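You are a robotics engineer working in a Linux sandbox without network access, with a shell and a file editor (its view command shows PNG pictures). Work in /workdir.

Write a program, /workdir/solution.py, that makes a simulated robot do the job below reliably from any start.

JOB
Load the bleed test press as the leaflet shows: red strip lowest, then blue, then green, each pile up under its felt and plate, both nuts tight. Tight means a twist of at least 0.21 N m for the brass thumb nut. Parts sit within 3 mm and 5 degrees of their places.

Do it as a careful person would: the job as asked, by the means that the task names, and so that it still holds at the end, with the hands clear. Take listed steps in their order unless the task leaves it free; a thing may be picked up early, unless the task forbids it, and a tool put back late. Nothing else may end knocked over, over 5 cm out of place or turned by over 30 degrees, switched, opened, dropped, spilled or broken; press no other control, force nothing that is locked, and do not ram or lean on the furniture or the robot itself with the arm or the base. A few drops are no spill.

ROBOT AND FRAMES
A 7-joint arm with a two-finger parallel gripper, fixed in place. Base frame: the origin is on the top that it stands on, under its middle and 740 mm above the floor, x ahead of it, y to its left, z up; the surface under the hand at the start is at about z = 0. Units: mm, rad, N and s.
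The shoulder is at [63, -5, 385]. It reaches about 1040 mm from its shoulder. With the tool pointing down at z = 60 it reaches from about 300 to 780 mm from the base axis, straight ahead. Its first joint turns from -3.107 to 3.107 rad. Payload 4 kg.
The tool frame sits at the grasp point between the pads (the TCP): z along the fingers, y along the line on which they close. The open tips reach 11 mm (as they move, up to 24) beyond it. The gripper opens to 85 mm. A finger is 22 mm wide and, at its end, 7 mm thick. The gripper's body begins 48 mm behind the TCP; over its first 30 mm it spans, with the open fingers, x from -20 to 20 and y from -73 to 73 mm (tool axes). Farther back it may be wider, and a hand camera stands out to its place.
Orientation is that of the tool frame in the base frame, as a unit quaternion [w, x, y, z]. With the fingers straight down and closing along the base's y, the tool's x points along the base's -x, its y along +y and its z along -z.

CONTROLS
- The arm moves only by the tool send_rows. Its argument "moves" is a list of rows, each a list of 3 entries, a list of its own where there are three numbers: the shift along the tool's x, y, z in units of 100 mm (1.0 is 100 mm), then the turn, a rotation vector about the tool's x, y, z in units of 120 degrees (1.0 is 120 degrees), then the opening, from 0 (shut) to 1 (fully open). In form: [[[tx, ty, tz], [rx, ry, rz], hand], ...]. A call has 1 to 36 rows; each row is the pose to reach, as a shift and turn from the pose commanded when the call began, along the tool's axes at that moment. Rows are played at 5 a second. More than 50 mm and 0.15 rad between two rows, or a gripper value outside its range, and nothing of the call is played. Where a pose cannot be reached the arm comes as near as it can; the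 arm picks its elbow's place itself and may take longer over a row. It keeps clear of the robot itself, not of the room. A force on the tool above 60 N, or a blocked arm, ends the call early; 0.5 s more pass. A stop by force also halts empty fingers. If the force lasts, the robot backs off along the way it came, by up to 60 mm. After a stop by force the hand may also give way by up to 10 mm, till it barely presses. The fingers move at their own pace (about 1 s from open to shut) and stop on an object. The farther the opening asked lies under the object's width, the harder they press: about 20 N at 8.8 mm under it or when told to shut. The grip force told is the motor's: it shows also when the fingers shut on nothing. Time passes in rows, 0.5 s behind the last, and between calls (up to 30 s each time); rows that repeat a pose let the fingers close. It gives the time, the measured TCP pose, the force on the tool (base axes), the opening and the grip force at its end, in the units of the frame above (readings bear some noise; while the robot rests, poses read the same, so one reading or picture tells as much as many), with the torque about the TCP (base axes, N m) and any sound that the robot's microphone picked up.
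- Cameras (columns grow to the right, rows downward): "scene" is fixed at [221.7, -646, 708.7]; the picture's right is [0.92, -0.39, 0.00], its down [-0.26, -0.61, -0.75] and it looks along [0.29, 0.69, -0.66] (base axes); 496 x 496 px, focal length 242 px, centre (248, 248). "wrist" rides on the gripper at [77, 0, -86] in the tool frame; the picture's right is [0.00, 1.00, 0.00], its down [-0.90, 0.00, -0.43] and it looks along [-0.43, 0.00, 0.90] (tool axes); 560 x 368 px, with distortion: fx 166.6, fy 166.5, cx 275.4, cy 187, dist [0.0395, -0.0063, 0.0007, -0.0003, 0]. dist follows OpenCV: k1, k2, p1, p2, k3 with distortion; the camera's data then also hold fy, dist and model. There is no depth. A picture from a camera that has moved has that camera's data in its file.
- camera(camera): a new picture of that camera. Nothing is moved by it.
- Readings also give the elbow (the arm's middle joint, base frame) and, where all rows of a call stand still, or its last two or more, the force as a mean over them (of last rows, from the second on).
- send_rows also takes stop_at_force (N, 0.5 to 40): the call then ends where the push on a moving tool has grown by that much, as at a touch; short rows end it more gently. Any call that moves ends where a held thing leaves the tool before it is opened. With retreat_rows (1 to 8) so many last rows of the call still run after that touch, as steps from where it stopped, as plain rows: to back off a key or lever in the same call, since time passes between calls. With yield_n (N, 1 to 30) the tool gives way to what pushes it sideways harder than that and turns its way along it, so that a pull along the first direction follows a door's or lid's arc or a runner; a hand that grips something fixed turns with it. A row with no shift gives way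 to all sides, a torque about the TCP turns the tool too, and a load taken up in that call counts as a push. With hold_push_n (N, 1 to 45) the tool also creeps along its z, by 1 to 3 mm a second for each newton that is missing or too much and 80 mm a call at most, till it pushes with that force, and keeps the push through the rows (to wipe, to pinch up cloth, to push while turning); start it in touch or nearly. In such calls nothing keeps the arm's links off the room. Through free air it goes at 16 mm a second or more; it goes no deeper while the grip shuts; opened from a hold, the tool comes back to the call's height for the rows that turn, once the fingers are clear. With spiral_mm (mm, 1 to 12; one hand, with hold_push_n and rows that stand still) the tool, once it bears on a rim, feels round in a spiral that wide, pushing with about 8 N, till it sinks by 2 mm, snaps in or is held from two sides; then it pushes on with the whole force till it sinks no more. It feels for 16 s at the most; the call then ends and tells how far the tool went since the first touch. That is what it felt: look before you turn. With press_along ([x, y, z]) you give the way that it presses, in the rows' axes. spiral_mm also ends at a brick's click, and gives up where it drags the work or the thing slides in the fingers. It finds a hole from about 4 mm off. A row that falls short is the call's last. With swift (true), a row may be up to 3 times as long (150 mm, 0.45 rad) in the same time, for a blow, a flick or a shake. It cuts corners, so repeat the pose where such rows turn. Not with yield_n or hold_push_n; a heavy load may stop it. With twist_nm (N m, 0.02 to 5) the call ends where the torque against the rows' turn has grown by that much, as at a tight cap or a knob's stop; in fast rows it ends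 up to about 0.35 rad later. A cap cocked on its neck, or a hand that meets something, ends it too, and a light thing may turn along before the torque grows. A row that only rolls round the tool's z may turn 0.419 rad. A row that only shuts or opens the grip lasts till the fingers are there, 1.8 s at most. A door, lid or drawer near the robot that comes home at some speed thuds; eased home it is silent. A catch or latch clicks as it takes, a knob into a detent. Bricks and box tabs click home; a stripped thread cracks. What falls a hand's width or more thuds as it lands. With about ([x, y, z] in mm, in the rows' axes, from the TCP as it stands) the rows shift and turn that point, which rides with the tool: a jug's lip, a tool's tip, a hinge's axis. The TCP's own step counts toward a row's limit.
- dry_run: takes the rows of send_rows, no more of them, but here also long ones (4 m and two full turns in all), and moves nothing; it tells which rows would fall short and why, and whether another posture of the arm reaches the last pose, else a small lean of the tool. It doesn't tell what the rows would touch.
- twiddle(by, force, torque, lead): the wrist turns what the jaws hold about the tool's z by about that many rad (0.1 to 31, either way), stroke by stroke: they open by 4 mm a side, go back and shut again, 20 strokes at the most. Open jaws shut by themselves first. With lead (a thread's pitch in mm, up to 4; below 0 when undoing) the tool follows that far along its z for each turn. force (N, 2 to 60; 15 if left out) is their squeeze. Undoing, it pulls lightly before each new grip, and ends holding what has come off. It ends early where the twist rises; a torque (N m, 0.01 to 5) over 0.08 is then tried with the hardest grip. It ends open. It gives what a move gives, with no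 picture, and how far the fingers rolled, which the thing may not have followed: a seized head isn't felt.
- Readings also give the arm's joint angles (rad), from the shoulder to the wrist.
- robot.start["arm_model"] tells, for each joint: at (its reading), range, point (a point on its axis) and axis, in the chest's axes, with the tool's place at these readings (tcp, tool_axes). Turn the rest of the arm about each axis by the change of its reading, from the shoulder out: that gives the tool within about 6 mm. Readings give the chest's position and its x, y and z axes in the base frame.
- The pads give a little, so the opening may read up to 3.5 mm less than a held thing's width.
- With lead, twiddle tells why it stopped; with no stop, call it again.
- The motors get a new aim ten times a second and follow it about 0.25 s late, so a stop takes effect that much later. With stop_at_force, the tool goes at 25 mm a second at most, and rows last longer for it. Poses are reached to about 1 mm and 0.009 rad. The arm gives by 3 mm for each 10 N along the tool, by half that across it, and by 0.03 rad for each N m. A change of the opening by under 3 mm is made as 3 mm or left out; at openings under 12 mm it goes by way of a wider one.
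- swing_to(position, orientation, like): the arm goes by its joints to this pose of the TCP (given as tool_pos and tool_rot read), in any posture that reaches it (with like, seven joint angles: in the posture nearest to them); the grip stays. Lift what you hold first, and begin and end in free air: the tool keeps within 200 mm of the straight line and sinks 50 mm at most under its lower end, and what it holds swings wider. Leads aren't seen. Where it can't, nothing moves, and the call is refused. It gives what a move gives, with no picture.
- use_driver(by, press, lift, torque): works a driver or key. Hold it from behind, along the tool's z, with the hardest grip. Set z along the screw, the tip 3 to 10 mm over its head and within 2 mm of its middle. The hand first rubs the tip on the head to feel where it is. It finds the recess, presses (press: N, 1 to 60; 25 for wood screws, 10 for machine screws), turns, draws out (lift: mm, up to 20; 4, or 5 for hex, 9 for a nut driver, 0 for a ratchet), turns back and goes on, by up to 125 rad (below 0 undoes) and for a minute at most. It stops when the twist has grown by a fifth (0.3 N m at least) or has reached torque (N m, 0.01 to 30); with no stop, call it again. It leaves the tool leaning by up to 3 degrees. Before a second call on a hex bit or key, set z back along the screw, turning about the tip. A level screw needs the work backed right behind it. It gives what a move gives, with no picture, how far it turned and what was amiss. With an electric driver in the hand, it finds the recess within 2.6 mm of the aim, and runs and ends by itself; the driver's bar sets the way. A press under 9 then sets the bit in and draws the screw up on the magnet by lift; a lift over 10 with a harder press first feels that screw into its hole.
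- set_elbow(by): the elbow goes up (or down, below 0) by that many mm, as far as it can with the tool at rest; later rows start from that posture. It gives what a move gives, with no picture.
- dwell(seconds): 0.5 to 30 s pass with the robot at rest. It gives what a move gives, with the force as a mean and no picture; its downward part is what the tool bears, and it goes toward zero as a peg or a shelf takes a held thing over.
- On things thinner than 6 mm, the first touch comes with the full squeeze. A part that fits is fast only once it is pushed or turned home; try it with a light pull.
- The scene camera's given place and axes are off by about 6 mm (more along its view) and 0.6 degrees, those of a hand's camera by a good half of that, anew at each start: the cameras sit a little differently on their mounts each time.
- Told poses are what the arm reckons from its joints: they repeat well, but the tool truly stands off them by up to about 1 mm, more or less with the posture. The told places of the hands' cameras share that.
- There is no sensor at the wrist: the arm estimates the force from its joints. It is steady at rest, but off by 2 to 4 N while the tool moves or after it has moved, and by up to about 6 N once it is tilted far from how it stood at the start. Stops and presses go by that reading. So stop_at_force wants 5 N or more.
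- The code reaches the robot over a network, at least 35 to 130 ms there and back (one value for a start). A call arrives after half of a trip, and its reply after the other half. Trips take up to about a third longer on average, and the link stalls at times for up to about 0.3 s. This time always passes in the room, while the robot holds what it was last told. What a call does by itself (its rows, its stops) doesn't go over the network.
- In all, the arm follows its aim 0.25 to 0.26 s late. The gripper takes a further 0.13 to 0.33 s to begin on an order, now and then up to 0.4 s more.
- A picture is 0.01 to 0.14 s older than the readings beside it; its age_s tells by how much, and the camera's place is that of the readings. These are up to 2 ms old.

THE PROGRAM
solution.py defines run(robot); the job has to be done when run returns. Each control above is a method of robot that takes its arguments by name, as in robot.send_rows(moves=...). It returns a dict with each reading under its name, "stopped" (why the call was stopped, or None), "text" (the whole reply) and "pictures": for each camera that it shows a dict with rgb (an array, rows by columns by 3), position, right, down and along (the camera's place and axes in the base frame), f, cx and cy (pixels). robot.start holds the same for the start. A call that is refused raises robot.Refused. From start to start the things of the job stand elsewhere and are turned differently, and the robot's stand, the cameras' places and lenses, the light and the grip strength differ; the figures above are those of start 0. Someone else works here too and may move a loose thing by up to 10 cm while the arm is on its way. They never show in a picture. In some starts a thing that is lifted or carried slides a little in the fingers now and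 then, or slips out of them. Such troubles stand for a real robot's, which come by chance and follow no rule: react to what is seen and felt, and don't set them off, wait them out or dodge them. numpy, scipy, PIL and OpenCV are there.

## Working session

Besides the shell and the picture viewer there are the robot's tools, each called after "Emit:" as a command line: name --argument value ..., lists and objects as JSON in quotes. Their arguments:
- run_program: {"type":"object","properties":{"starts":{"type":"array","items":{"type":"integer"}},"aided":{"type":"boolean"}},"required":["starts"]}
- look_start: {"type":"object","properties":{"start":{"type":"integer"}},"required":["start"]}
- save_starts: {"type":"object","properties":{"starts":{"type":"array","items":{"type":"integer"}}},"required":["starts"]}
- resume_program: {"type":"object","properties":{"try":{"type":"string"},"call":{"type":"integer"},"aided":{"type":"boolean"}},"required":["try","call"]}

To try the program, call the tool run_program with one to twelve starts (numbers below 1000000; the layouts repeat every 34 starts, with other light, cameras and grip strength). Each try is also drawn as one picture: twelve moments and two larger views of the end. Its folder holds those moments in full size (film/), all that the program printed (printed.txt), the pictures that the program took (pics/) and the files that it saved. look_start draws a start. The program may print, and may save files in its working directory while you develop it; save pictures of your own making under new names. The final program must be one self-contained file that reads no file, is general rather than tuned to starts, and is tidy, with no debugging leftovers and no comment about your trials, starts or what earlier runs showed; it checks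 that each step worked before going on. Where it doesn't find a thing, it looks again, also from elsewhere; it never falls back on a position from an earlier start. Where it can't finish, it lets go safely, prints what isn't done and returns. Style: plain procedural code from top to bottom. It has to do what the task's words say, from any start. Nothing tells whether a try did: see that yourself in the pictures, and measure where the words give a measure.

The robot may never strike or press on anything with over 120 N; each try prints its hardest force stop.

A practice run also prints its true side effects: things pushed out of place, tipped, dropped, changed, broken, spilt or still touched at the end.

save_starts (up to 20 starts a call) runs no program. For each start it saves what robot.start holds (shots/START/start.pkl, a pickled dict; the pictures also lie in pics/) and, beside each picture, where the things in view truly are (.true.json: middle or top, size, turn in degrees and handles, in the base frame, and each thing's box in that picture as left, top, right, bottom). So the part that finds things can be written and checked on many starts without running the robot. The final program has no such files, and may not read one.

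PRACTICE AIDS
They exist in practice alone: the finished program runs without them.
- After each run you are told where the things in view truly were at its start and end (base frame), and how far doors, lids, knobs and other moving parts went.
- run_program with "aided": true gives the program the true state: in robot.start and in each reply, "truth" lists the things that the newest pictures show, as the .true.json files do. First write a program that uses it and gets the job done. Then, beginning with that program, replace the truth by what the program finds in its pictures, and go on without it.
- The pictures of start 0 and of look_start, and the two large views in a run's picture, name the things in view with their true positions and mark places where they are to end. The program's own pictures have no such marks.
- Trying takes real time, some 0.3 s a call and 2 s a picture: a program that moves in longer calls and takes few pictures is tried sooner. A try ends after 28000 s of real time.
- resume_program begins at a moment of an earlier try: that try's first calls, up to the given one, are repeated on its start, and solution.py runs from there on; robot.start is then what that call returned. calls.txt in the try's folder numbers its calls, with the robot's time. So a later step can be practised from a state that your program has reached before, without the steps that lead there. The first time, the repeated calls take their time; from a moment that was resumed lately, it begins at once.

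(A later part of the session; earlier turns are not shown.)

```bash
cd /workdir && cat build.sh && wc -l src/*.py solution.py && cat src/a_head.py src/b_arm.py src/c_move.py
```

```text
#!/bin/bash
cd /workdir; if [ "$1" = final ]; then cat src/[a-y]_*.py > solution.py; else cat src/[a-z]_*.py > solution.py; fi; python3 -c "import ast;ast.parse(open('/workdir/solution.py').read())"; wc -l solution.py
    92 src/a_head.py
   154 src/b_arm.py
    93 src/c_move.py
   139 src/d_see.py
   158 src/d_tfit.py
    88 src/e_plan.py
   476 src/f_steps.py
    77 src/z_debug.py
  1277 solution.py
  2554 total
"""Load the bleed test press: strip, felt and plate three times, then the bar, then both nuts.

Lengths are in mm and angles in rad. A pose is a 4 x 4 matrix in the base frame. The frame of a
part lies in the middle of its underside, with x along its length and z up.
"""
from types import SimpleNamespace as Record

import cv2
import numpy as np
from scipy.ndimage import gaussian_filter1d, map_coordinates
from scipy.optimize import least_squares
from scipy.spatial.transform import Rotation

# size: outer measures. width: what the jaws hold. tip: height of the finger tips over the underside.
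# rest: height of the underside where the thing is laid out. holes: the x and z of each. rim: length, width
# and height of the top's edge as pictures show it. foot: height of the edge that they show at a near side.
STRIP = dict(size=(90, 40, 11), width=40, tip=-1.5, rest=17, holes=(), rim=(88, 38.5, 10.3), foot=0.5)
KINDS = {
    "red strip": Record(**STRIP),
    "blue strip": Record(**STRIP),
    "green strip": Record(**STRIP),
    "felt": Record(size=(90, 40, 4), width=40, tip=-4, rest=17, holes=(), rim=(90, 39.5, 4), foot=4),
    "plate": Record(size=(140, 56, 5), width=56, tip=-6.5, rest=17, holes=((-58, 2), (58, 2)), rim=(140, 55.4, 5), foot=0),
    "bar": Record(size=(144, 44, 10), width=14, tip=11.5, rest=0, holes=((-58, 10), (58, 10)), rim=(144, 43.6, 10), foot=0),
    "nut": Record(size=(28, 28, 16), width=28, tip=3, rest=0, holes=((0, 16),), rim=(27.4, 27.4, 16), foot=7.5),
    "press": Record(size=(160, 85, 18), rest=0, rim=(158, 83.4, 18)),
}
STACK = ["red strip", "felt", "plate", "blue strip", "felt", "plate", "green strip", "felt", "plate", "bar"]
POST_X, POST_TOP = 58.0, 110.0
THREAD, PITCH = 7.0, 1.25  # a nut drops on its post till it is THREAD over the bar
STROKE, SNUG, TIGHT = 2.9, 0.15, 0.26  # the hand's roll in one stroke on a nut, and twists in N m
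TRAVEL_Z, BESIDE = 132.0, 118.0  # how high a part is carried, and how far from the press it is looked at
LEAFLET_LEAN = np.radians(25)
PRESS_MARK = (94.6, 44.2, 18)  # the rectangle drawn on the press
FINGER = (9.8, -9.5, 42.3, 50.4, 9.4)  # an open finger's front, rear, inner and outer side and tip
DEGREES = np.array([1, 1, 1] + [np.pi / 180] * 3)

job = Record()


# ---------------------------------------------------------------- poses

def shift(x=0.0, y=0.0, z=0.0):
    pose = np.eye(4)
    pose[:3, 3] = x, y, z
    return pose


def turn(x=0.0, y=0.0, z=0.0):
    pose = np.eye(4)
    pose[:3, :3] = Rotation.from_rotvec([x, y, z]).as_matrix()
    return pose


def nudge(sixes):
    """The pose for a shift and a turn vector, or the poses for rows of them."""
    poses = np.zeros(np.shape(sixes)[:-1] + (4, 4))
    poses[..., :3, :3] = Rotation.from_rotvec(sixes[..., 3:]).as_matrix()
    poses[..., :3, 3], poses[..., 3, 3] = sixes[..., :3], 1
    return poses


def six_of(pose):
    return np.r_[pose[:3, 3], Rotation.from_matrix(pose[:3, :3]).as_rotvec()]


def carry(pose, points):
    return points @ np.swapaxes(pose[..., :3, :3], -1, -2) + pose[..., None, :3, 3]


def yaw_of(pose):
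    return np.arctan2(pose[..., 1, 0], pose[..., 0, 0])


def wrap(angle, period=2 * np.pi):
    return (angle + period / 2) % period - period / 2


def apart(a, b):
    return np.hypot(*(a[:2, 3] - b[:2, 3]))


def distance(a, b):
    return np.linalg.norm(a[:3, 3] - b[:3, 3])


inv = np.linalg.inv
DOWN = turn(x=np.pi)
HALF_TURN = turn(z=np.pi)
NO_LOAD = np.zeros((0, 4))


# ---------------------------------------------------------------- the arm and the room

def read_arm_model(start):
    model = start["arm_model"]
    chest = shift(*start["chest position"])
    chest[:3, :3] = np.transpose(start["chest axes"])
    tool = shift(*model["tcp"])
    tool[:3, :3] = Rotation.from_matrix(np.transpose(model["tool_axes"])).as_matrix()
    axes = np.array(model["axis"]) @ chest[:3, :3].T
    return Record(at=np.array(model["at"]), limits=np.array(model["range"]), tool=chest @ tool,
                  points=carry(chest, np.array(model["point"])), axes=axes / np.linalg.norm(axes, axis=1)[:, None])


def forward(joints):
    """Tool poses, joint points and joint axes for rows of joint angles."""
    arm = job.arm
    pose = np.tile(np.eye(4), (len(joints), 1, 1))
    points, axes = [], []
    for point, axis, angle in zip(arm.points, arm.axes, (joints - arm.at).T):
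        points.append(pose[:, :3, :3] @ point + pose[:, :3, 3])
        axes.append(pose[:, :3, :3] @ axis)
        link = np.tile(np.eye(4), (len(joints), 1, 1))
        link[:, :3, :3] = Rotation.from_rotvec(angle[:, None] * axis).as_matrix()
        link[:, :3, 3] = point - link[:, :3, :3] @ point
        pose = pose @ link
    return pose @ arm.tool, np.stack(points, 1), np.stack(axes, 1)


def inverse(poses, joints=None):
    """Joint angles for tool poses, and which are safely in reach.

    They follow on from the given angles; with none given, the elbow is up and the wrist untwisted.
    """
    low, high = (job.arm.limits + np.outer([0.1, 0.1, 0.1, 0.0, 0.1, 0.1, 0.2], [1, -1])).T
    low[3], high[3] = 0.3, high[3] - 0.05
    pull, steps = np.zeros(7), 10
    if joints is None:
        wrist = poses[:, :3, 3] - 310 * poses[:, :3, 2] - job.arm.points[0]
        joints = np.tile([0.0, 0.6, 0.0, 1.7, 0.0, 0.7, 0.0], (len(poses), 1))
        joints[:, 0] = np.arctan2(wrist[:, 1], wrist[:, 0])
        joints[:, 6] = wrap(yaw_of(poses) - joints[:, 0])
        pull[[2, 4]], steps = (0.5, 0.15), 22
    for step in range(steps):
        joints = np.clip(joints, low, high)
        tool, points, axes = forward(joints)
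        error = np.c_[(poses[:, :3, 3] - tool[:, :3, 3]) / 300,
                      Rotation.from_matrix(poses[:, :3, :3] @ np.swapaxes(tool[:, :3, :3], 1, 2)).as_rotvec()]
        gain = np.concatenate([np.cross(axes, tool[:, None, :3, 3] - points) / 300, axes], 2)
        drift = -pull * joints * (step < 14)
        error -= np.einsum("nij,ni->nj", gain, drift)
        damped = np.swapaxes(gain, 1, 2) @ gain + 0.003 * np.eye(6)
        change = drift + (gain @ np.linalg.solve(damped, error[..., None]))[..., 0]
        joints = joints + np.clip(change, -0.4, 0.4)
    return joints, np.linalg.norm(error, axis=1) < 0.003


def tip_reach(opening):
    """How far the finger tips stand out beyond the TCP."""
    return np.interp(opening, [0, 12.5, 28.5, 40.6, 56.6, 68.2, 85], [24.1, 24.4, 23.8, 22.5, 19.7, 16.8, 10.9])


def hand_balls(opening):
    """The hand as balls (x, y, z, radius) in the tool frame."""
    tip, half = tip_reach(opening), opening / 2
    side = [(x, half + 3.5, tip - back, 4) for x in (-7, 0, 7) for back in (4, 13, 22, 31)]
    side += [(0, half + 14, tip - 48, 16), (0, half + 25, tip - 55, 14), (0, half / 2 + 43, -55, 16),
             (0, 57, -70, 17), (0, 20, -68, 20), (-46, 10, -100, 20), (58, 25, -175, 25)]
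    middle = [(0, 0, -68, 20), (84, 0, -101, 24), (55, 0, -115, 20), (0, 0, -112, 41), (0, 0, -155, 47),
              (0, 0, -205, 47), (0, 0, -255, 47)]
    return np.vstack([side, np.array(side) * [1, -1, 1, 1], middle])


def load_balls(kind, grasp):
    """A held part as balls in the tool frame."""
    length, width, _ = KINDS[kind].size
    rim = [(x * (length / 2 - 3), y * (width / 2 - 3), 3) for x in np.linspace(-1, 1, 9) for y in (-1, 0, 1)]
    return np.c_[carry(inv(grasp), np.array(rim)), np.ones(len(rim))]


def block(pose, length, width, low, high):
    return pose @ shift(z=(low + high) / 2), np.array([length, width, high - low]) / 2


def fixed_blocks():
    """The robot's stand and the leaflet."""
    blocks = [block(shift(20, 46), 206, 348, 68, 102), block(shift(60), 90, 90, 100, 430),
              block(shift(-47, 167), 60, 60, 100, 1500)]
    blocks += [block(turn(z=k * np.pi / 6), 212, 58, 0, 70) for k in range(6)]
    if job.leaflet is not None:
        blocks.append(block(job.leaflet @ turn(x=-LEAFLET_LEAN) @ shift(y=60), 460, 130, 0, 305))
    return blocks


def post_blocks():
    return [block(job.press @ shift(x), 9, 9, 0, POST_TOP) for x in (-POST_X, POST_X)]


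def press_blocks():
    """The press with what lies in it."""
    if job.press is None:
        return []
    nuts = [block(job.press @ shift(x), 28, 28, 0, POST_TOP + 2) for x in job.nutted]
    rib = [block(job.press, 58, 14, 0, job.level + 16)] if job.stacked == len(STACK) else []
    return [block(job.press, 160, 85, 0, 12), block(job.press, 144, 56, 0, job.level - 19)] + post_blocks() + nuts + rib


def part_block(kind, pose, margin=0.0):
    length, width, height = KINDS[kind].size
    return block(pose, length + 2 * margin, width + 2 * margin, 0, height + 16 * (kind == "bar"))


def loose_blocks(part):
    """The other parts that still lie about and, for a part that lies lower than they, the boards."""
    return [part_block(other.kind, other.pose) for other in job.parts if other is not part] + job.boards * bool(part.pose[2, 3] < 5)


def gaps(centres, radii, blocks):
    """For each row of balls, the least distance to the blocks."""
    least = np.full(len(centres), np.inf)
    for pose, half in blocks:
        out = np.abs(carry(inv(pose), centres)) - half
        distance = np.linalg.norm(np.maximum(out, 0), axis=-1) + np.minimum(out.max(-1), 0)
        least = np.minimum(least, (distance - radii).min(-1))
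    return least


def clearance(joints, balls, blocks):
    """For each posture, the least distance of the arm, the hand and its load from the room."""
    tool, points, _ = forward(joints)
    links = [points[:, a] + part * (points[:, b] - points[:, a])
             for a, b, parts in ((1, 3, (0.4, 0.6, 0.8)), (3, 5, (0, 0.25, 0.5, 0.75, 1))) for part in parts]
    return np.minimum(gaps(np.stack(links, 1), 48, blocks), gaps(carry(tool, balls[:, :3]), balls[:, 3], blocks))


def rate_paths(paths, *pairs):
    """A cost for each path of tool poses (infinite where it can't be taken) and the posture at its start.

    Each pair gives balls in the tool frame and the blocks of which they have to keep clear.
    """
    paths = np.array(paths)
    first, able = inverse(paths[:, 0])
    joints, least, strain = first, np.full(len(paths), np.inf), np.zeros(len(paths))
    for k in range(paths.shape[1]):
        following, reached = inverse(paths[:, k], joints)
        able &= reached
        between = np.linspace(joints, following, 4)[1:, able].reshape(-1, 7)
        for balls, blocks in pairs if able.any() else ():
            least[able] = np.minimum(least[able], clearance(between, balls, blocks).reshape(3, -1).min(0))
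        joints = following
        strain = np.maximum(strain, np.abs(joints[:, [2, 4, 6]]) ** 2 @ [3.0, 1.0, 1.0]
                            + 40 * np.maximum(0.6 - joints[:, 3], 0) + 60 * np.maximum(joints[:, 3] - 2.4, 0))
    return np.where(able & (least > 1.5), strain + 1.5 * np.maximum(12 - least, 0), np.inf), first


# ---------------------------------------------------------------- moving

def note(reply):
    """Keep the readings of a reply; tell whether its call ran to the end."""
    job.tool = shift(*reply["tool_pos"])
    job.tool[:3, :3] = Rotation.from_quat(np.roll(reply["tool_rot"], -1)).as_matrix()
    job.joints = np.array(reply["joint angles"])
    job.opening = reply["opening"]
    return not reply["stopped"]


def play(sixes, **options):
    rows = [[list(six[:3] / 100), list(six[3:] / np.radians(120)), job.jaws / 85] for six in sixes]
    return note(job.robot.send_rows(moves=rows, **options))


def set_jaws(opening):
    job.jaws = min(opening, 85)
    play(np.zeros((3, 6)))


def move(*poses, step=30, **options):
    """Go in straight lines through tool poses; tell whether the last was reached."""
    sixes = [np.zeros(6)]
    for pose in poses:
        six = six_of(inv(job.tool) @ pose)
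        change = six - sixes[-1]
        count = max(np.linalg.norm(change[:3]) / step, np.linalg.norm(change[3:]) / 0.1, 1)
        sixes += list(np.linspace(sixes[-1], six, int(np.ceil(count)) + 1)[1:])
    if len(sixes) > 37:
        return move(*poses, step=1.3 * step, **options)
    return play(sixes[1:], **options) and distance(job.tool, poses[-1]) < 5


def feel_to(pose, step, force):
    """Go gently down to a tool pose; tell whether it was reached. A touch counts when it comes twice at one place."""
    left, opening = np.inf, job.opening
    for extra in (0, 3, 3, 3):
        if extra:
            move(shift(z=2) @ job.tool)
        if move(pose, step=step, stop_at_force=force + extra):
            return True
        before, left = left, distance(job.tool, pose)
        if left > before - 1.2 or job.opening < opening - 3:
            break
    return False


def settle(pose, within=0.3):
    """Work off what the arm has fallen short of a pose."""
    for _ in range(4):
        error = six_of(inv(job.tool) @ pose)
        if apart(job.tool, pose) + 30 * np.linalg.norm(error[3:]) < within + 0.1 and abs(error[2]) < 0.7:
            return
        move(pose)


def rise(height=TRAVEL_Z + 25):
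    if job.tool[2, 3] < height:
        move(shift(z=height - job.tool[2, 3]) @ job.tool)


def travel(pose, joints=None, load=NO_LOAD):
    """Swing through free air to a tool pose, by way of a higher one where the direct swing comes too near to something."""
    balls = np.vstack([hand_balls(job.opening), load])
    blocks = fixed_blocks() + press_blocks() + [block(shift(), 4000, 4000, 0, 70)]
    if joints is None:
        (joints,), (able,) = inverse(pose[None])
        if not able or clearance(joints[None], balls, blocks)[0] < 5:
            return False
    halfway = (job.joints + joints) / 2
    vias = np.repeat(forward(halfway[None])[0], 6, 0)
    middle = (job.tool[:3, 3] + pose[:3, 3]) / 2
    inward = [*(job.centre[:2] - middle[:2]), 0]
    vias[:, :3, 3] = [middle + np.multiply(part, inward) + [0, 0, up] for up in (20, 90, 180) for part in (0, 0.6)]
    routes = [[]] + [[(via, posture)] for via, posture, able in zip(vias, *inverse(vias, np.tile(halfway, (6, 1)))) if able]
    enough = min(20, clearance(np.array([job.joints, joints]), balls, blocks).min() - 2)

    def room(route):
        postures = np.array([job.joints] + [posture for _, posture in route] + [joints])
        return min(enough, clearance(np.linspace(postures[:-1], postures[1:], 24).reshape(-1, 7), balls, blocks).min())

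    for target, posture in max(routes, key=room) + [(pose, joints)]:
        quaternion = np.roll(Rotation.from_matrix(target[:3, :3]).as_quat(), 1)
        try:
            done = note(job.robot.swing_to(position=list(target[:3, 3]), orientation=list(quaternion), like=list(posture)))
        except job.robot.Refused:
            done = move(target)
        if not done:
            return False
    return distance(job.tool, pose) < 8
```

```bash
cd /workdir && cat src/d_see.py src/d_tfit.py src/e_plan.py
```

```text
# ---------------------------------------------------------------- pictures

def seat_of(picture):
    pose = shift(*picture["position"])
    pose[:3, :3] = Rotation.from_matrix(np.c_[picture["right"], picture["down"], picture["along"]]).as_matrix()
    return pose


def as_view(picture, on_hand):
    """A picture with its camera, its colours scaled to the table's. The hand's camera goes by the tool's pose."""
    rgb = picture["rgb"][..., :3].astype(np.float32)
    light = rgb.sum(-1)
    rgb /= np.median(rgb[light >= np.median(light)], axis=0)
    return Record(rgb=rgb, on_hand=on_hand, pose=job.tool if on_hand else seat_of(picture),
                  opening=job.opening if on_hand else None, centre=np.array([picture["cx"], picture["cy"]]),
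                  focal=np.array([picture["f"], picture.get("fy", picture["f"])]), dist=picture.get("dist", np.zeros(5)))


def look(camera="wrist"):
    reply = job.robot.camera(camera=camera)
    note(reply)
    return as_view(reply["pictures"][camera], camera == "wrist")


def camera_pose(view):
    return view.pose @ job.eye if view.on_hand else view.pose


def project(view, points):
    local = carry(inv(camera_pose(view)), points)
    x, y = np.moveaxis(np.clip(local[..., :2] / np.maximum(local[..., 2:], 1e-3), -2.5, 2.5), -1, 0)
    k1, k2, p1, p2, k3 = view.dist
    r2 = x * x + y * y
    gain = 1 + r2 * (k1 + r2 * (k2 + r2 * k3))
    bent = [x * gain + 2 * p1 * x * y + p2 * (r2 + 2 * x * x), y * gain + p1 * (r2 + 2 * y * y) + 2 * p2 * x * y]
    return np.stack(bent, -1) * view.focal + view.centre


def in_sight(view, points, blocks=()):
    """Which points the picture shows, with neither the fingers nor the blocks in front."""
    pixels = project(view, points)
    seen = np.all((pixels > 4) & (pixels < np.array(view.rgb.shape[1::-1]) - 5), -1)
    if view.opening is not None:
        tip, half = tip_reach(view.opening), min(view.opening / 2, 28)
        front, left, right, palm = project(view, carry(view.pose, np.array(
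            [(14, 0, tip), (-11, 1 - half, tip), (-11, half - 1, tip), (20, 0, -56)])))
        across, down = np.moveaxis(pixels, -1, 0)
        seen &= (down < front[1]) | (down < palm[1]) & (across > left[0]) & (across < right[0])
    for pose, half in blocks:
        start = carry(inv(pose), camera_pose(view)[None, :3, 3])
        way = carry(inv(pose), points) - start + 1e-9
        one, other = (-half - start) / way, (half - start) / way
        seen &= np.maximum(np.minimum(one, other).max(-1), 0) > np.minimum(np.maximum(one, other).min(-1), 1)
    return seen


def sample(image, pixels):
    pixels = pixels.astype(np.float32)
    return cv2.remap(image, pixels[..., 0], pixels[..., 1], cv2.INTER_LINEAR, borderMode=cv2.BORDER_REPLICATE)


def ramp(value, low, high):
    return np.clip((value - low) / (high - low), 0, 1)


def likeness(kind, rgb):
    """How well colours suit a kind of thing, from 0 to 1."""
    light = rgb.mean(-1)
    red, green, blue = np.moveaxis(rgb / (3 * light[..., None] + 0.1), -1, 0)
    if kind == "red strip":
        return ramp(red - np.maximum(green, blue), 0.04, 0.14)
    if kind == "green strip":
        return ramp(green - np.maximum(red, blue), 0.015, 0.06)
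    if kind in ("blue strip", "bar"):
        return ramp(blue - np.maximum(red, green), 0.04, 0.09)
    if kind == "nut":
        return ramp(np.minimum(red, green) - blue, 0.04, 0.11)
    if kind == "plate":
        return ramp(green - red, 0.012, 0.026) * ramp(blue - green, 0.06, 0.04) * ramp(light, 0.4, 0.55)
    if kind == "fingers":
        return ramp(light, 0.8, 0.5)
    return ramp(light, 0.55, 0.8) * ramp(np.abs(green - red), 0.03, 0.018) * ramp(np.abs(blue - red), 0.08, 0.05)


# ---------------------------------------------------------------- finding things roughly

def from_above(views, kind, centre, span, height, blocks):
    """Maps, in 2 mm cells of a level plane, of the likeness to a kind and of the direction of edges."""
    steps = np.arange(-span, span + 1, 2.0)
    points = np.stack(np.broadcast_arrays(centre[0] + steps, centre[1] + steps[:, None], height), -1)
    total, weight = 0, 1e-3
    for view in views:
        rgb = sample(view.rgb, project(view, points))
        seen = in_sight(view, points[::3, ::3], blocks).astype(np.float32)
        seen = cv2.resize(seen, rgb.shape[:2]) / np.sum((points - camera_pose(view)[:3, 3]) ** 2, -1) * 1e6
        dx, dy = (cv2.Sobel(rgb, -1, *order) / 8 for order in ((1, 0), (0, 1)))
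        xx, yy, xy = (cv2.GaussianBlur((a * b).sum(-1), (0, 0), 0.8) for a, b in ((dx, dx), (dy, dy), (dx, dy)))
        energy = xx + yy + 0.001
        total = total + seen * np.array([likeness(kind, rgb), (xx - yy) / energy, 2 * xy / energy])
        weight = weight + seen
    return points, (total / weight).astype(np.float32)


def match(maps, kind, yaw):
    """How well a thing at this yaw suits each cell: its colour inside, none of it around, and edges on its outline."""
    length, width = KINDS[kind].rim[:2]
    steps = np.arange(-(length // 4 + 12), length // 4 + 13) * 2.0
    u = np.abs(steps * np.cos(yaw) + steps[:, None] * np.sin(yaw))
    v = np.abs(steps[:, None] * np.cos(yaw) - steps * np.sin(yaw))
    out = np.hypot(u, v) - length / 2 if kind == "nut" else np.maximum(u - length / 2, v - width / 2)
    inside, around = out < -1, (out > 1) & (out < 8)
    colour = inside / inside.sum() - around / around.sum() * (kind != "press")
    colour = cv2.filter2D(maps[0], -1, colour)
    if kind == "nut":
        return colour
    outline = 0
    for a, b, _ in [KINDS[kind].rim] + [PRESS_MARK] * (kind == "press"):
        outline = outline + 1.5 * ramp(np.abs(u - a / 2), 3, 0) * (v < b / 2) - ramp(np.abs(v - b / 2), 3, 0) * (u < a / 2)
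    edges = cv2.filter2D(np.cos(2 * yaw) * maps[1] + np.sin(2 * yaw) * maps[2], -1, outline / np.abs(outline).sum())
    return edges * (0.5 + 0.5 * colour) if kind == "press" else colour * (0.6 + 0.4 * edges)


def spot(views, kind, centre, span, underside, blocks=(), count=1):
    """The best places for a kind of thing around a centre, as (score, pose)."""
    length, width, height = KINDS[kind].size
    points, maps = from_above(views, kind, centre, span + length // 2 + 10, underside + height, blocks)
    yaws = [0.0] if kind == "nut" else np.radians(np.arange(0, 180, 4))
    scores = np.array([match(maps, kind, yaw) for yaw in yaws])
    best = np.where(np.linalg.norm(points[..., :2] - centre[:2], axis=-1) <= span, scores.max(0), -1)
    found = []
    for _ in range(count):
        cell = np.unravel_index(np.argmax(best), best.shape)
        pose = shift(*points[cell][:2], underside) @ turn(z=yaws[np.argmax(scores[:, cell[0], cell[1]])])
        found.append((best[cell], pose))
        local = np.abs(carry(inv(pose), points))
        best[(local[..., 0] < 0.9 * length) & (local[..., 1] < 0.9 * width)] = -1
    return found


# ---------------------------------------------------------------- measuring things closely
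# An outline is a table of points and their directions; it runs clockwise round a thing, seen from above.

def line(start, end, count, margin=0.08):
    way = np.subtract(end, start)
    return np.array([np.r_[start + part * way, way / np.linalg.norm(way)] for part in np.linspace(margin, 1 - margin, count)])


def rectangle(length, width, z):
    corners = [(x * length / 2, y * width / 2, z) for x, y in ((-1, 1), (1, 1), (1, -1), (-1, -1), (-1, 1))]
    return np.vstack([line(start, end, count) for start, end, count in zip(corners, corners[1:], (12, 8, 12, 8))])


def circle(x, z, radius, count, sense=1):
    angles = np.arange(count) * 2 * np.pi / count
    return np.array([(x + radius * c, radius * s, z, sense * s, -sense * c, 0) for c, s in zip(np.cos(angles), np.sin(angles))])


def finger_outline():
    """The edges of the fully open finger tips, in the tool frame."""
    front, rear, inner, outer, tip = FINGER
    corners = [(rear, inner, tip - 32), (rear, inner, tip), (front, inner, tip), (front, outer, tip), (front, outer, tip - 10)]
    one = np.vstack([line(start, end, count, 0.25) for start, end, count in zip(corners, corners[1:], (6, 5, 6, 3))])
    return np.vstack([one, one * [1, -1, 1, -1, 1, -1]])


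def outline(kind, camera):
    """A thing's rim as seen from a point of its frame, and the holes or drawn lines within it."""
    if kind == "fingers":
        return finger_outline(), []
    spec = KINDS[kind]
    if kind == "press":
        return rectangle(*spec.rim), [rectangle(*PRESS_MARK)] * (not job.stacked)
    rows, lower = (circle(0, z, length / 2, 24) if kind == "nut" else rectangle(length, width, z)
                   for length, width, z in (spec.rim, (*spec.size[:2], spec.foot)))
    facing = np.cross(rows[:, 3:], camera - rows[:, :3])[:, 2] > 0
    rows[facing] = lower[facing]
    return rows, [circle(x, z, 4.4, 10, -1) for x, z in spec.holes]


def edges_in(view, kind, pose, blocks):
    """The points of a thing's outline that a view shows, with their outward normals in the picture."""
    rim, within = outline(kind, (inv(pose) @ camera_pose(view))[:3, 3])
    rows = np.vstack([rim] + within)
    points = carry(pose, rows[:, :3])
    seen = in_sight(view, points, blocks)
    along = project(view, carry(pose, rows[:, :3] + 0.1 * rows[:, 3:])) - project(view, points)
    across = along[:, ::-1] * [1, -1] / (np.linalg.norm(along, axis=1)[:, None] + 1e-9)
    sides = np.round(np.arctan2(rows[:, 4], rows[:, 3]) / (np.pi / 2)) % 4
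    return Record(view=view, kind=kind, points=rows[seen, :3], across=across[seen], sides=sides[seen],
                  on_rim=(np.arange(len(rows)) < len(rim))[seen])


def seek_edges(edges, pose, reach):
    """Near each point of an outline, note the pixel of the clearest edge, best one at which the thing's colour ends."""
    pixels, across = project(edges.view, carry(pose, edges.points)), edges.across
    offsets = np.arange(-reach - 2.5, reach + 2.6, 0.25)
    normal = pixels[:, None] + offsets[:, None] * across[:, None]
    profile = np.mean([sample(edges.view.rgb, normal + k * (across[:, ::-1] * [1, -1])[:, None]) for k in (-1.5, -0.5, 0.5, 1.5)], 0)
    step = 4 * np.linalg.norm(gaussian_filter1d(profile, 2.4, axis=1, order=1), axis=-1)
    ridge = 16 * gaussian_filter1d(profile.mean(-1), 3, axis=1, order=2)
    strength = np.where(edges.on_rim[:, None] | (edges.kind != "press"), step, ridge)
    alike = likeness(edges.kind, profile)
    ending = np.maximum(alike[:, 2:-18] - alike[:, 18:-2], 0) * (edges.kind != "press")
    before, at, after = strength[:, 9:-11], strength[:, 10:-10], strength[:, 11:-9]
    peaks = (at >= before) & (at >= after) & (at > 0.012)
    best = np.arange(len(at)), np.argmax(peaks * at * (0.4 + ending), 1)
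    between = 0.125 * (before - after)[best] / np.minimum((before - 2 * at + after)[best], -1e-9)
    edges.found, edges.coloured = peaks[best], alike[:, :8].max(1) > 0.2
    edges.pixels = pixels + ((offsets[10:-10][best[1]] + between) * edges.found)[:, None] * across


def misfit(edges, pose):
    off = np.sum((project(edges.view, carry(pose, edges.points)) - edges.pixels) * edges.across, 1)
    return np.where(edges.found, off, 2.0)


def fit(views, kind, pose, slack, blocks=(), reaches=(3, 2, 1.5), fingers=None):
    """Fit a thing's outline to the edges in the views.

    slack is how far each of its three shifts and three turns (degrees) may be off. With a view of the fingers,
    the hand camera's seat is fitted as well. share is the part of the ends, or of the sides, that lies on edges;
    merit is less than that where a side lacks the thing's colour.
    """
    scale = np.r_[slack, np.array([4, 4, 6, 0.3, 0.3, 0.3]) * (fingers is not None)] * np.tile(DEGREES, 2)
    free, values, eye = scale > 0, np.zeros(12), job.eye
    for reach in reaches:
        outlines = [edges_in(view, kind, pose @ nudge(values[:6]), blocks) for view in views]
        outlines = [edges for edges in outlines if len(edges.points)]
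        for edges in outlines:
            seek_edges(edges, pose @ nudge(values[:6]), reach)
        if sum(edges.found.sum() for edges in outlines) < 8:
            return Record(pose=pose, share=0.0, merit=0.0)
        hand = [] if fingers is None else [edges_in(fingers, "fingers", np.eye(4), ())] * 4
        for edges in hand:
            seek_edges(edges, np.eye(4), reach)

        def errors(guess):
            values[free] = guess * scale[free]
            job.eye = eye @ nudge(values[6:])
            now = pose @ nudge(values[:6])
            return np.concatenate([misfit(edges, now) for edges in outlines] + [misfit(edges, np.eye(4)) for edges in hand])

        def cost(guess):
            error = errors(guess) / 0.55
            return np.r_[np.sign(error) * np.sqrt(np.log1p(error ** 2)), guess]

        error = errors(least_squares(cost, values[free] / scale[free]).x)
    sides, on_rim, coloured = (np.concatenate([getattr(edges, name) for edges in outlines]) for name in ("sides", "on_rim", "coloured"))
    close = np.abs(error[:len(sides)]) < 0.9
    share = min(close[sides % 2 == k].sum() / max(np.sum(sides % 2 == k), 4) for k in (0, 1))
    colour = min([1.0] + [1.5 * coloured[group].mean() for group in ((sides == k) & on_rim for k in range(4)) if group.sum() > 3])
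    return Record(pose=pose @ nudge(values[:6]), share=share, merit=share * colour)


def best_outline(views, kind, pose, spread, blocks=()):
    """Of many poses spread about a given one, close in on that whose outline lies best on the views' edges."""
    outlines = [edges for edges in (edges_in(view, kind, pose, blocks) for view in views) if len(edges.points)]
    if not outlines:
        return pose
    random = np.random.default_rng(0)
    sixes = random.normal(size=(3000, 6)) * spread * DEGREES
    for blur in (1.6, 1.4, 1.2, 1.0, 0.8, 0.8):
        poses, score = pose @ nudge(sixes), -1.2 * np.log1p(np.sum((sixes / (spread * DEGREES + 1e-9)) ** 2, 1) / 2)
        for edges in outlines:
            soft = cv2.GaussianBlur(edges.view.rgb, (0, 0), blur)
            alike = cv2.GaussianBlur(likeness(kind, edges.view.rgb), (0, 0), blur)
            pixels, step = project(edges.view, carry(poses, edges.points)), blur * edges.across
            slope = np.linalg.norm(sample(soft, pixels + step / 2) - sample(soft, pixels - step / 2), axis=-1)
            ending = sample(alike, pixels - step) - sample(alike, pixels + step)
            score = score + (slope / (slope + 0.04) + 0.8 * ending) @ (1.0 + 0.5 * (edges.sides % 2))
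        best = sixes[np.argsort(-score)[:25]]
        scatter = random.normal(size=(800, 25)) @ (best - best.mean(0)) / 8 + random.normal(size=(800, 6)) * spread * DEGREES * (blur - 0.7) / 3
        sixes = np.vstack([best, np.repeat(best, 32, 0) + scatter])
    return pose @ nudge(best[0])


def find_leaflet(views):
    """The foot of the leaflet: it leans back beside the press, in the plane on which the views agree."""
    along = np.arange(-400, 401, 8.0)
    sheet = np.stack(np.broadcast_arrays(along, 0, np.arange(40, 270, 8.0)[:, None]), -1)
    details = [np.tanh(12 * (cv2.GaussianBlur(view.rgb[..., 1], (0, 0), 1.5) - cv2.GaussianBlur(view.rgb[..., 1], (0, 0), 5)))
               for view in views]

    def agreement(foot):
        points = carry(foot @ turn(x=-LEAFLET_LEAN), sheet)
        shown = np.array([sample(detail, project(view, points)) * in_sight(view, points) for view, detail in zip(views, details)])
        return np.convolve((shown.sum(0) ** 2 - (shown ** 2).sum(0)).sum(0), np.ones(53), "same")

    feet = [job.press @ turn(z=side) @ shift(y=y) @ turn(z=np.radians(yaw))
            for side in (0, np.pi) for y in range(130, 331, 10) for yaw in range(-16, 17, 4)]
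    foot = max(feet, key=lambda foot: agreement(foot).max())
    feet = [foot @ shift(y=y) @ turn(z=np.radians(yaw)) for y in range(-9, 10, 3) for yaw in range(-3, 4)]
    foot = max(feet, key=lambda foot: agreement(foot).max())
    profile = agreement(foot)
    return foot @ shift(along[profile > 0.97 * profile.max()].mean())


# ---------------------------------------------------------------- planning a part's way
# A grasp is the tool's pose in the frame of the part that it holds.

def grasp_on(part, lean, along):
    """A grasp as deep as the part's bed allows: one that lies on another part is taken no deeper than its underside."""
    spec, underside = KINDS[part.kind], part.pose[2, 3]
    tip = max(spec.tip, -1 - underside if underside < 19.5 else 0.8) + 10 * abs(np.sin(lean))
    return shift(along, 0, tip) @ turn(y=lean) @ DOWN @ shift(z=-tip_reach(spec.width))


def centred(grasp):
    """A grasp without the shift and the turns that the jaws take out."""
    return shift(grasp[0, 3], 0, grasp[2, 3]) @ turn(y=np.arctan2(-grasp[0, 2], -grasp[2, 2])) @ DOWN


def tip_height(kind, grasp):
    """How high the lowest corner of the finger tips is over the held part's underside."""
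    reach = tip_reach(KINDS[kind].width)
    return carry(grasp, np.array([(-10, 0, reach), (10, 0, reach)]))[:, 2].min()


def facings(kind):
    """The turns that leave a part the same."""
    count = 12 if kind == "nut" else 2
    return [turn(z=2 * np.pi * k / count) for k in range(count)]


def facing_like(kind, pose, other):
    return min((pose @ facing for facing in facings(kind)), key=lambda pose: abs(yaw_of(inv(other) @ pose)))


def pick_path(pose, grasp, sidestep):
    """From the height of travel down to a part, with a step along it where something overhangs."""
    aside = pose @ shift(sidestep, 0, 22)
    return [shift(z=max(TRAVEL_Z - aside[2, 3], 25)) @ aside @ grasp, shift(z=14) @ aside @ grasp,
            pose @ shift(z=22) @ grasp, pose @ grasp]


def away_from_leaflet():
    """The side of the press, as a sign along its y, that is free."""
    return -np.sign((inv(job.press) @ job.leaflet)[1, 3])


def place_path(pose, grasp):
    """From beside the press, where the camera sees both it and the held part, to the part's place."""
    above = shift(z=TRAVEL_Z - pose[2, 3]) @ pose @ grasp
    return [shift(*BESIDE * away_from_leaflet() * job.press[:3, 1]) @ above, above, pose @ grasp]


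def plan_place(kind, seat, grasp):
    seats = [seat, seat @ HALF_TURN]
    paths = [place_path(job.press @ seat, grasp) for seat in seats]
    costs, joints = rate_paths(paths, (hand_balls(KINDS[kind].width + 10), fixed_blocks() + press_blocks()))
    best = np.argmin(costs)
    return Record(cost=costs[best], path=paths[best], joints=joints[best], seat=seats[best])


def plan_pick(part, grasp):
    at_press = apart(part.pose, job.press) < 135
    options = [(facing, sidestep) for facing in facings(part.kind) for sidestep in (0, 20, -20, 40, -40, 70, -70)
               if not (at_press and sidestep)]
    paths = [pick_path(part.pose @ facing, grasp, sidestep) for facing, sidestep in options]
    hand = hand_balls(KINDS[part.kind].width + 16)
    costs, joints = rate_paths(paths, (hand, fixed_blocks() + press_blocks() + loose_blocks(part)),
                               (hand[hand[:, 3] > 10], [block(shift(), 4000, 4000, -100, 0)]),
                               (load_balls(part.kind, grasp), fixed_blocks() + post_blocks() * (not at_press)))
    costs += [abs(sidestep) / 20 for _, sidestep in options]
    best = np.argmin(costs)
    facing, sidestep = options[best]
    return Record(cost=costs[best], path=paths[best], joints=joints[best], facing=facing, sidestep=sidestep, grasp=grasp)


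def plan_move(part, seat):
    """The way to take a part so that it can go to its seat, leaning the hand no more than the arm needs."""
    alongs = {"plate": (0, 15, -15, 30, -30), "bar": (0, 12, -12), "nut": (0,)}.get(part.kind, (0, 12, -12, 24, -24))
    holds = sorted((0.6 * abs(lean) + 0.4 * abs(along), lean, along) for lean in range(-44, 45, 4) for along in alongs)
    best = Record(cost=np.inf)
    for effort, lean, along in holds:
        if effort > best.cost - 3:
            break
        plan = plan_pick(part, grasp_on(part, np.radians(lean), along))
        plan.cost += effort
        if plan.cost < best.cost:
            plan.cost += plan_place(part.kind, seat, plan.grasp).cost
            best = min(best, plan, key=lambda plan: plan.cost)
    return best
```

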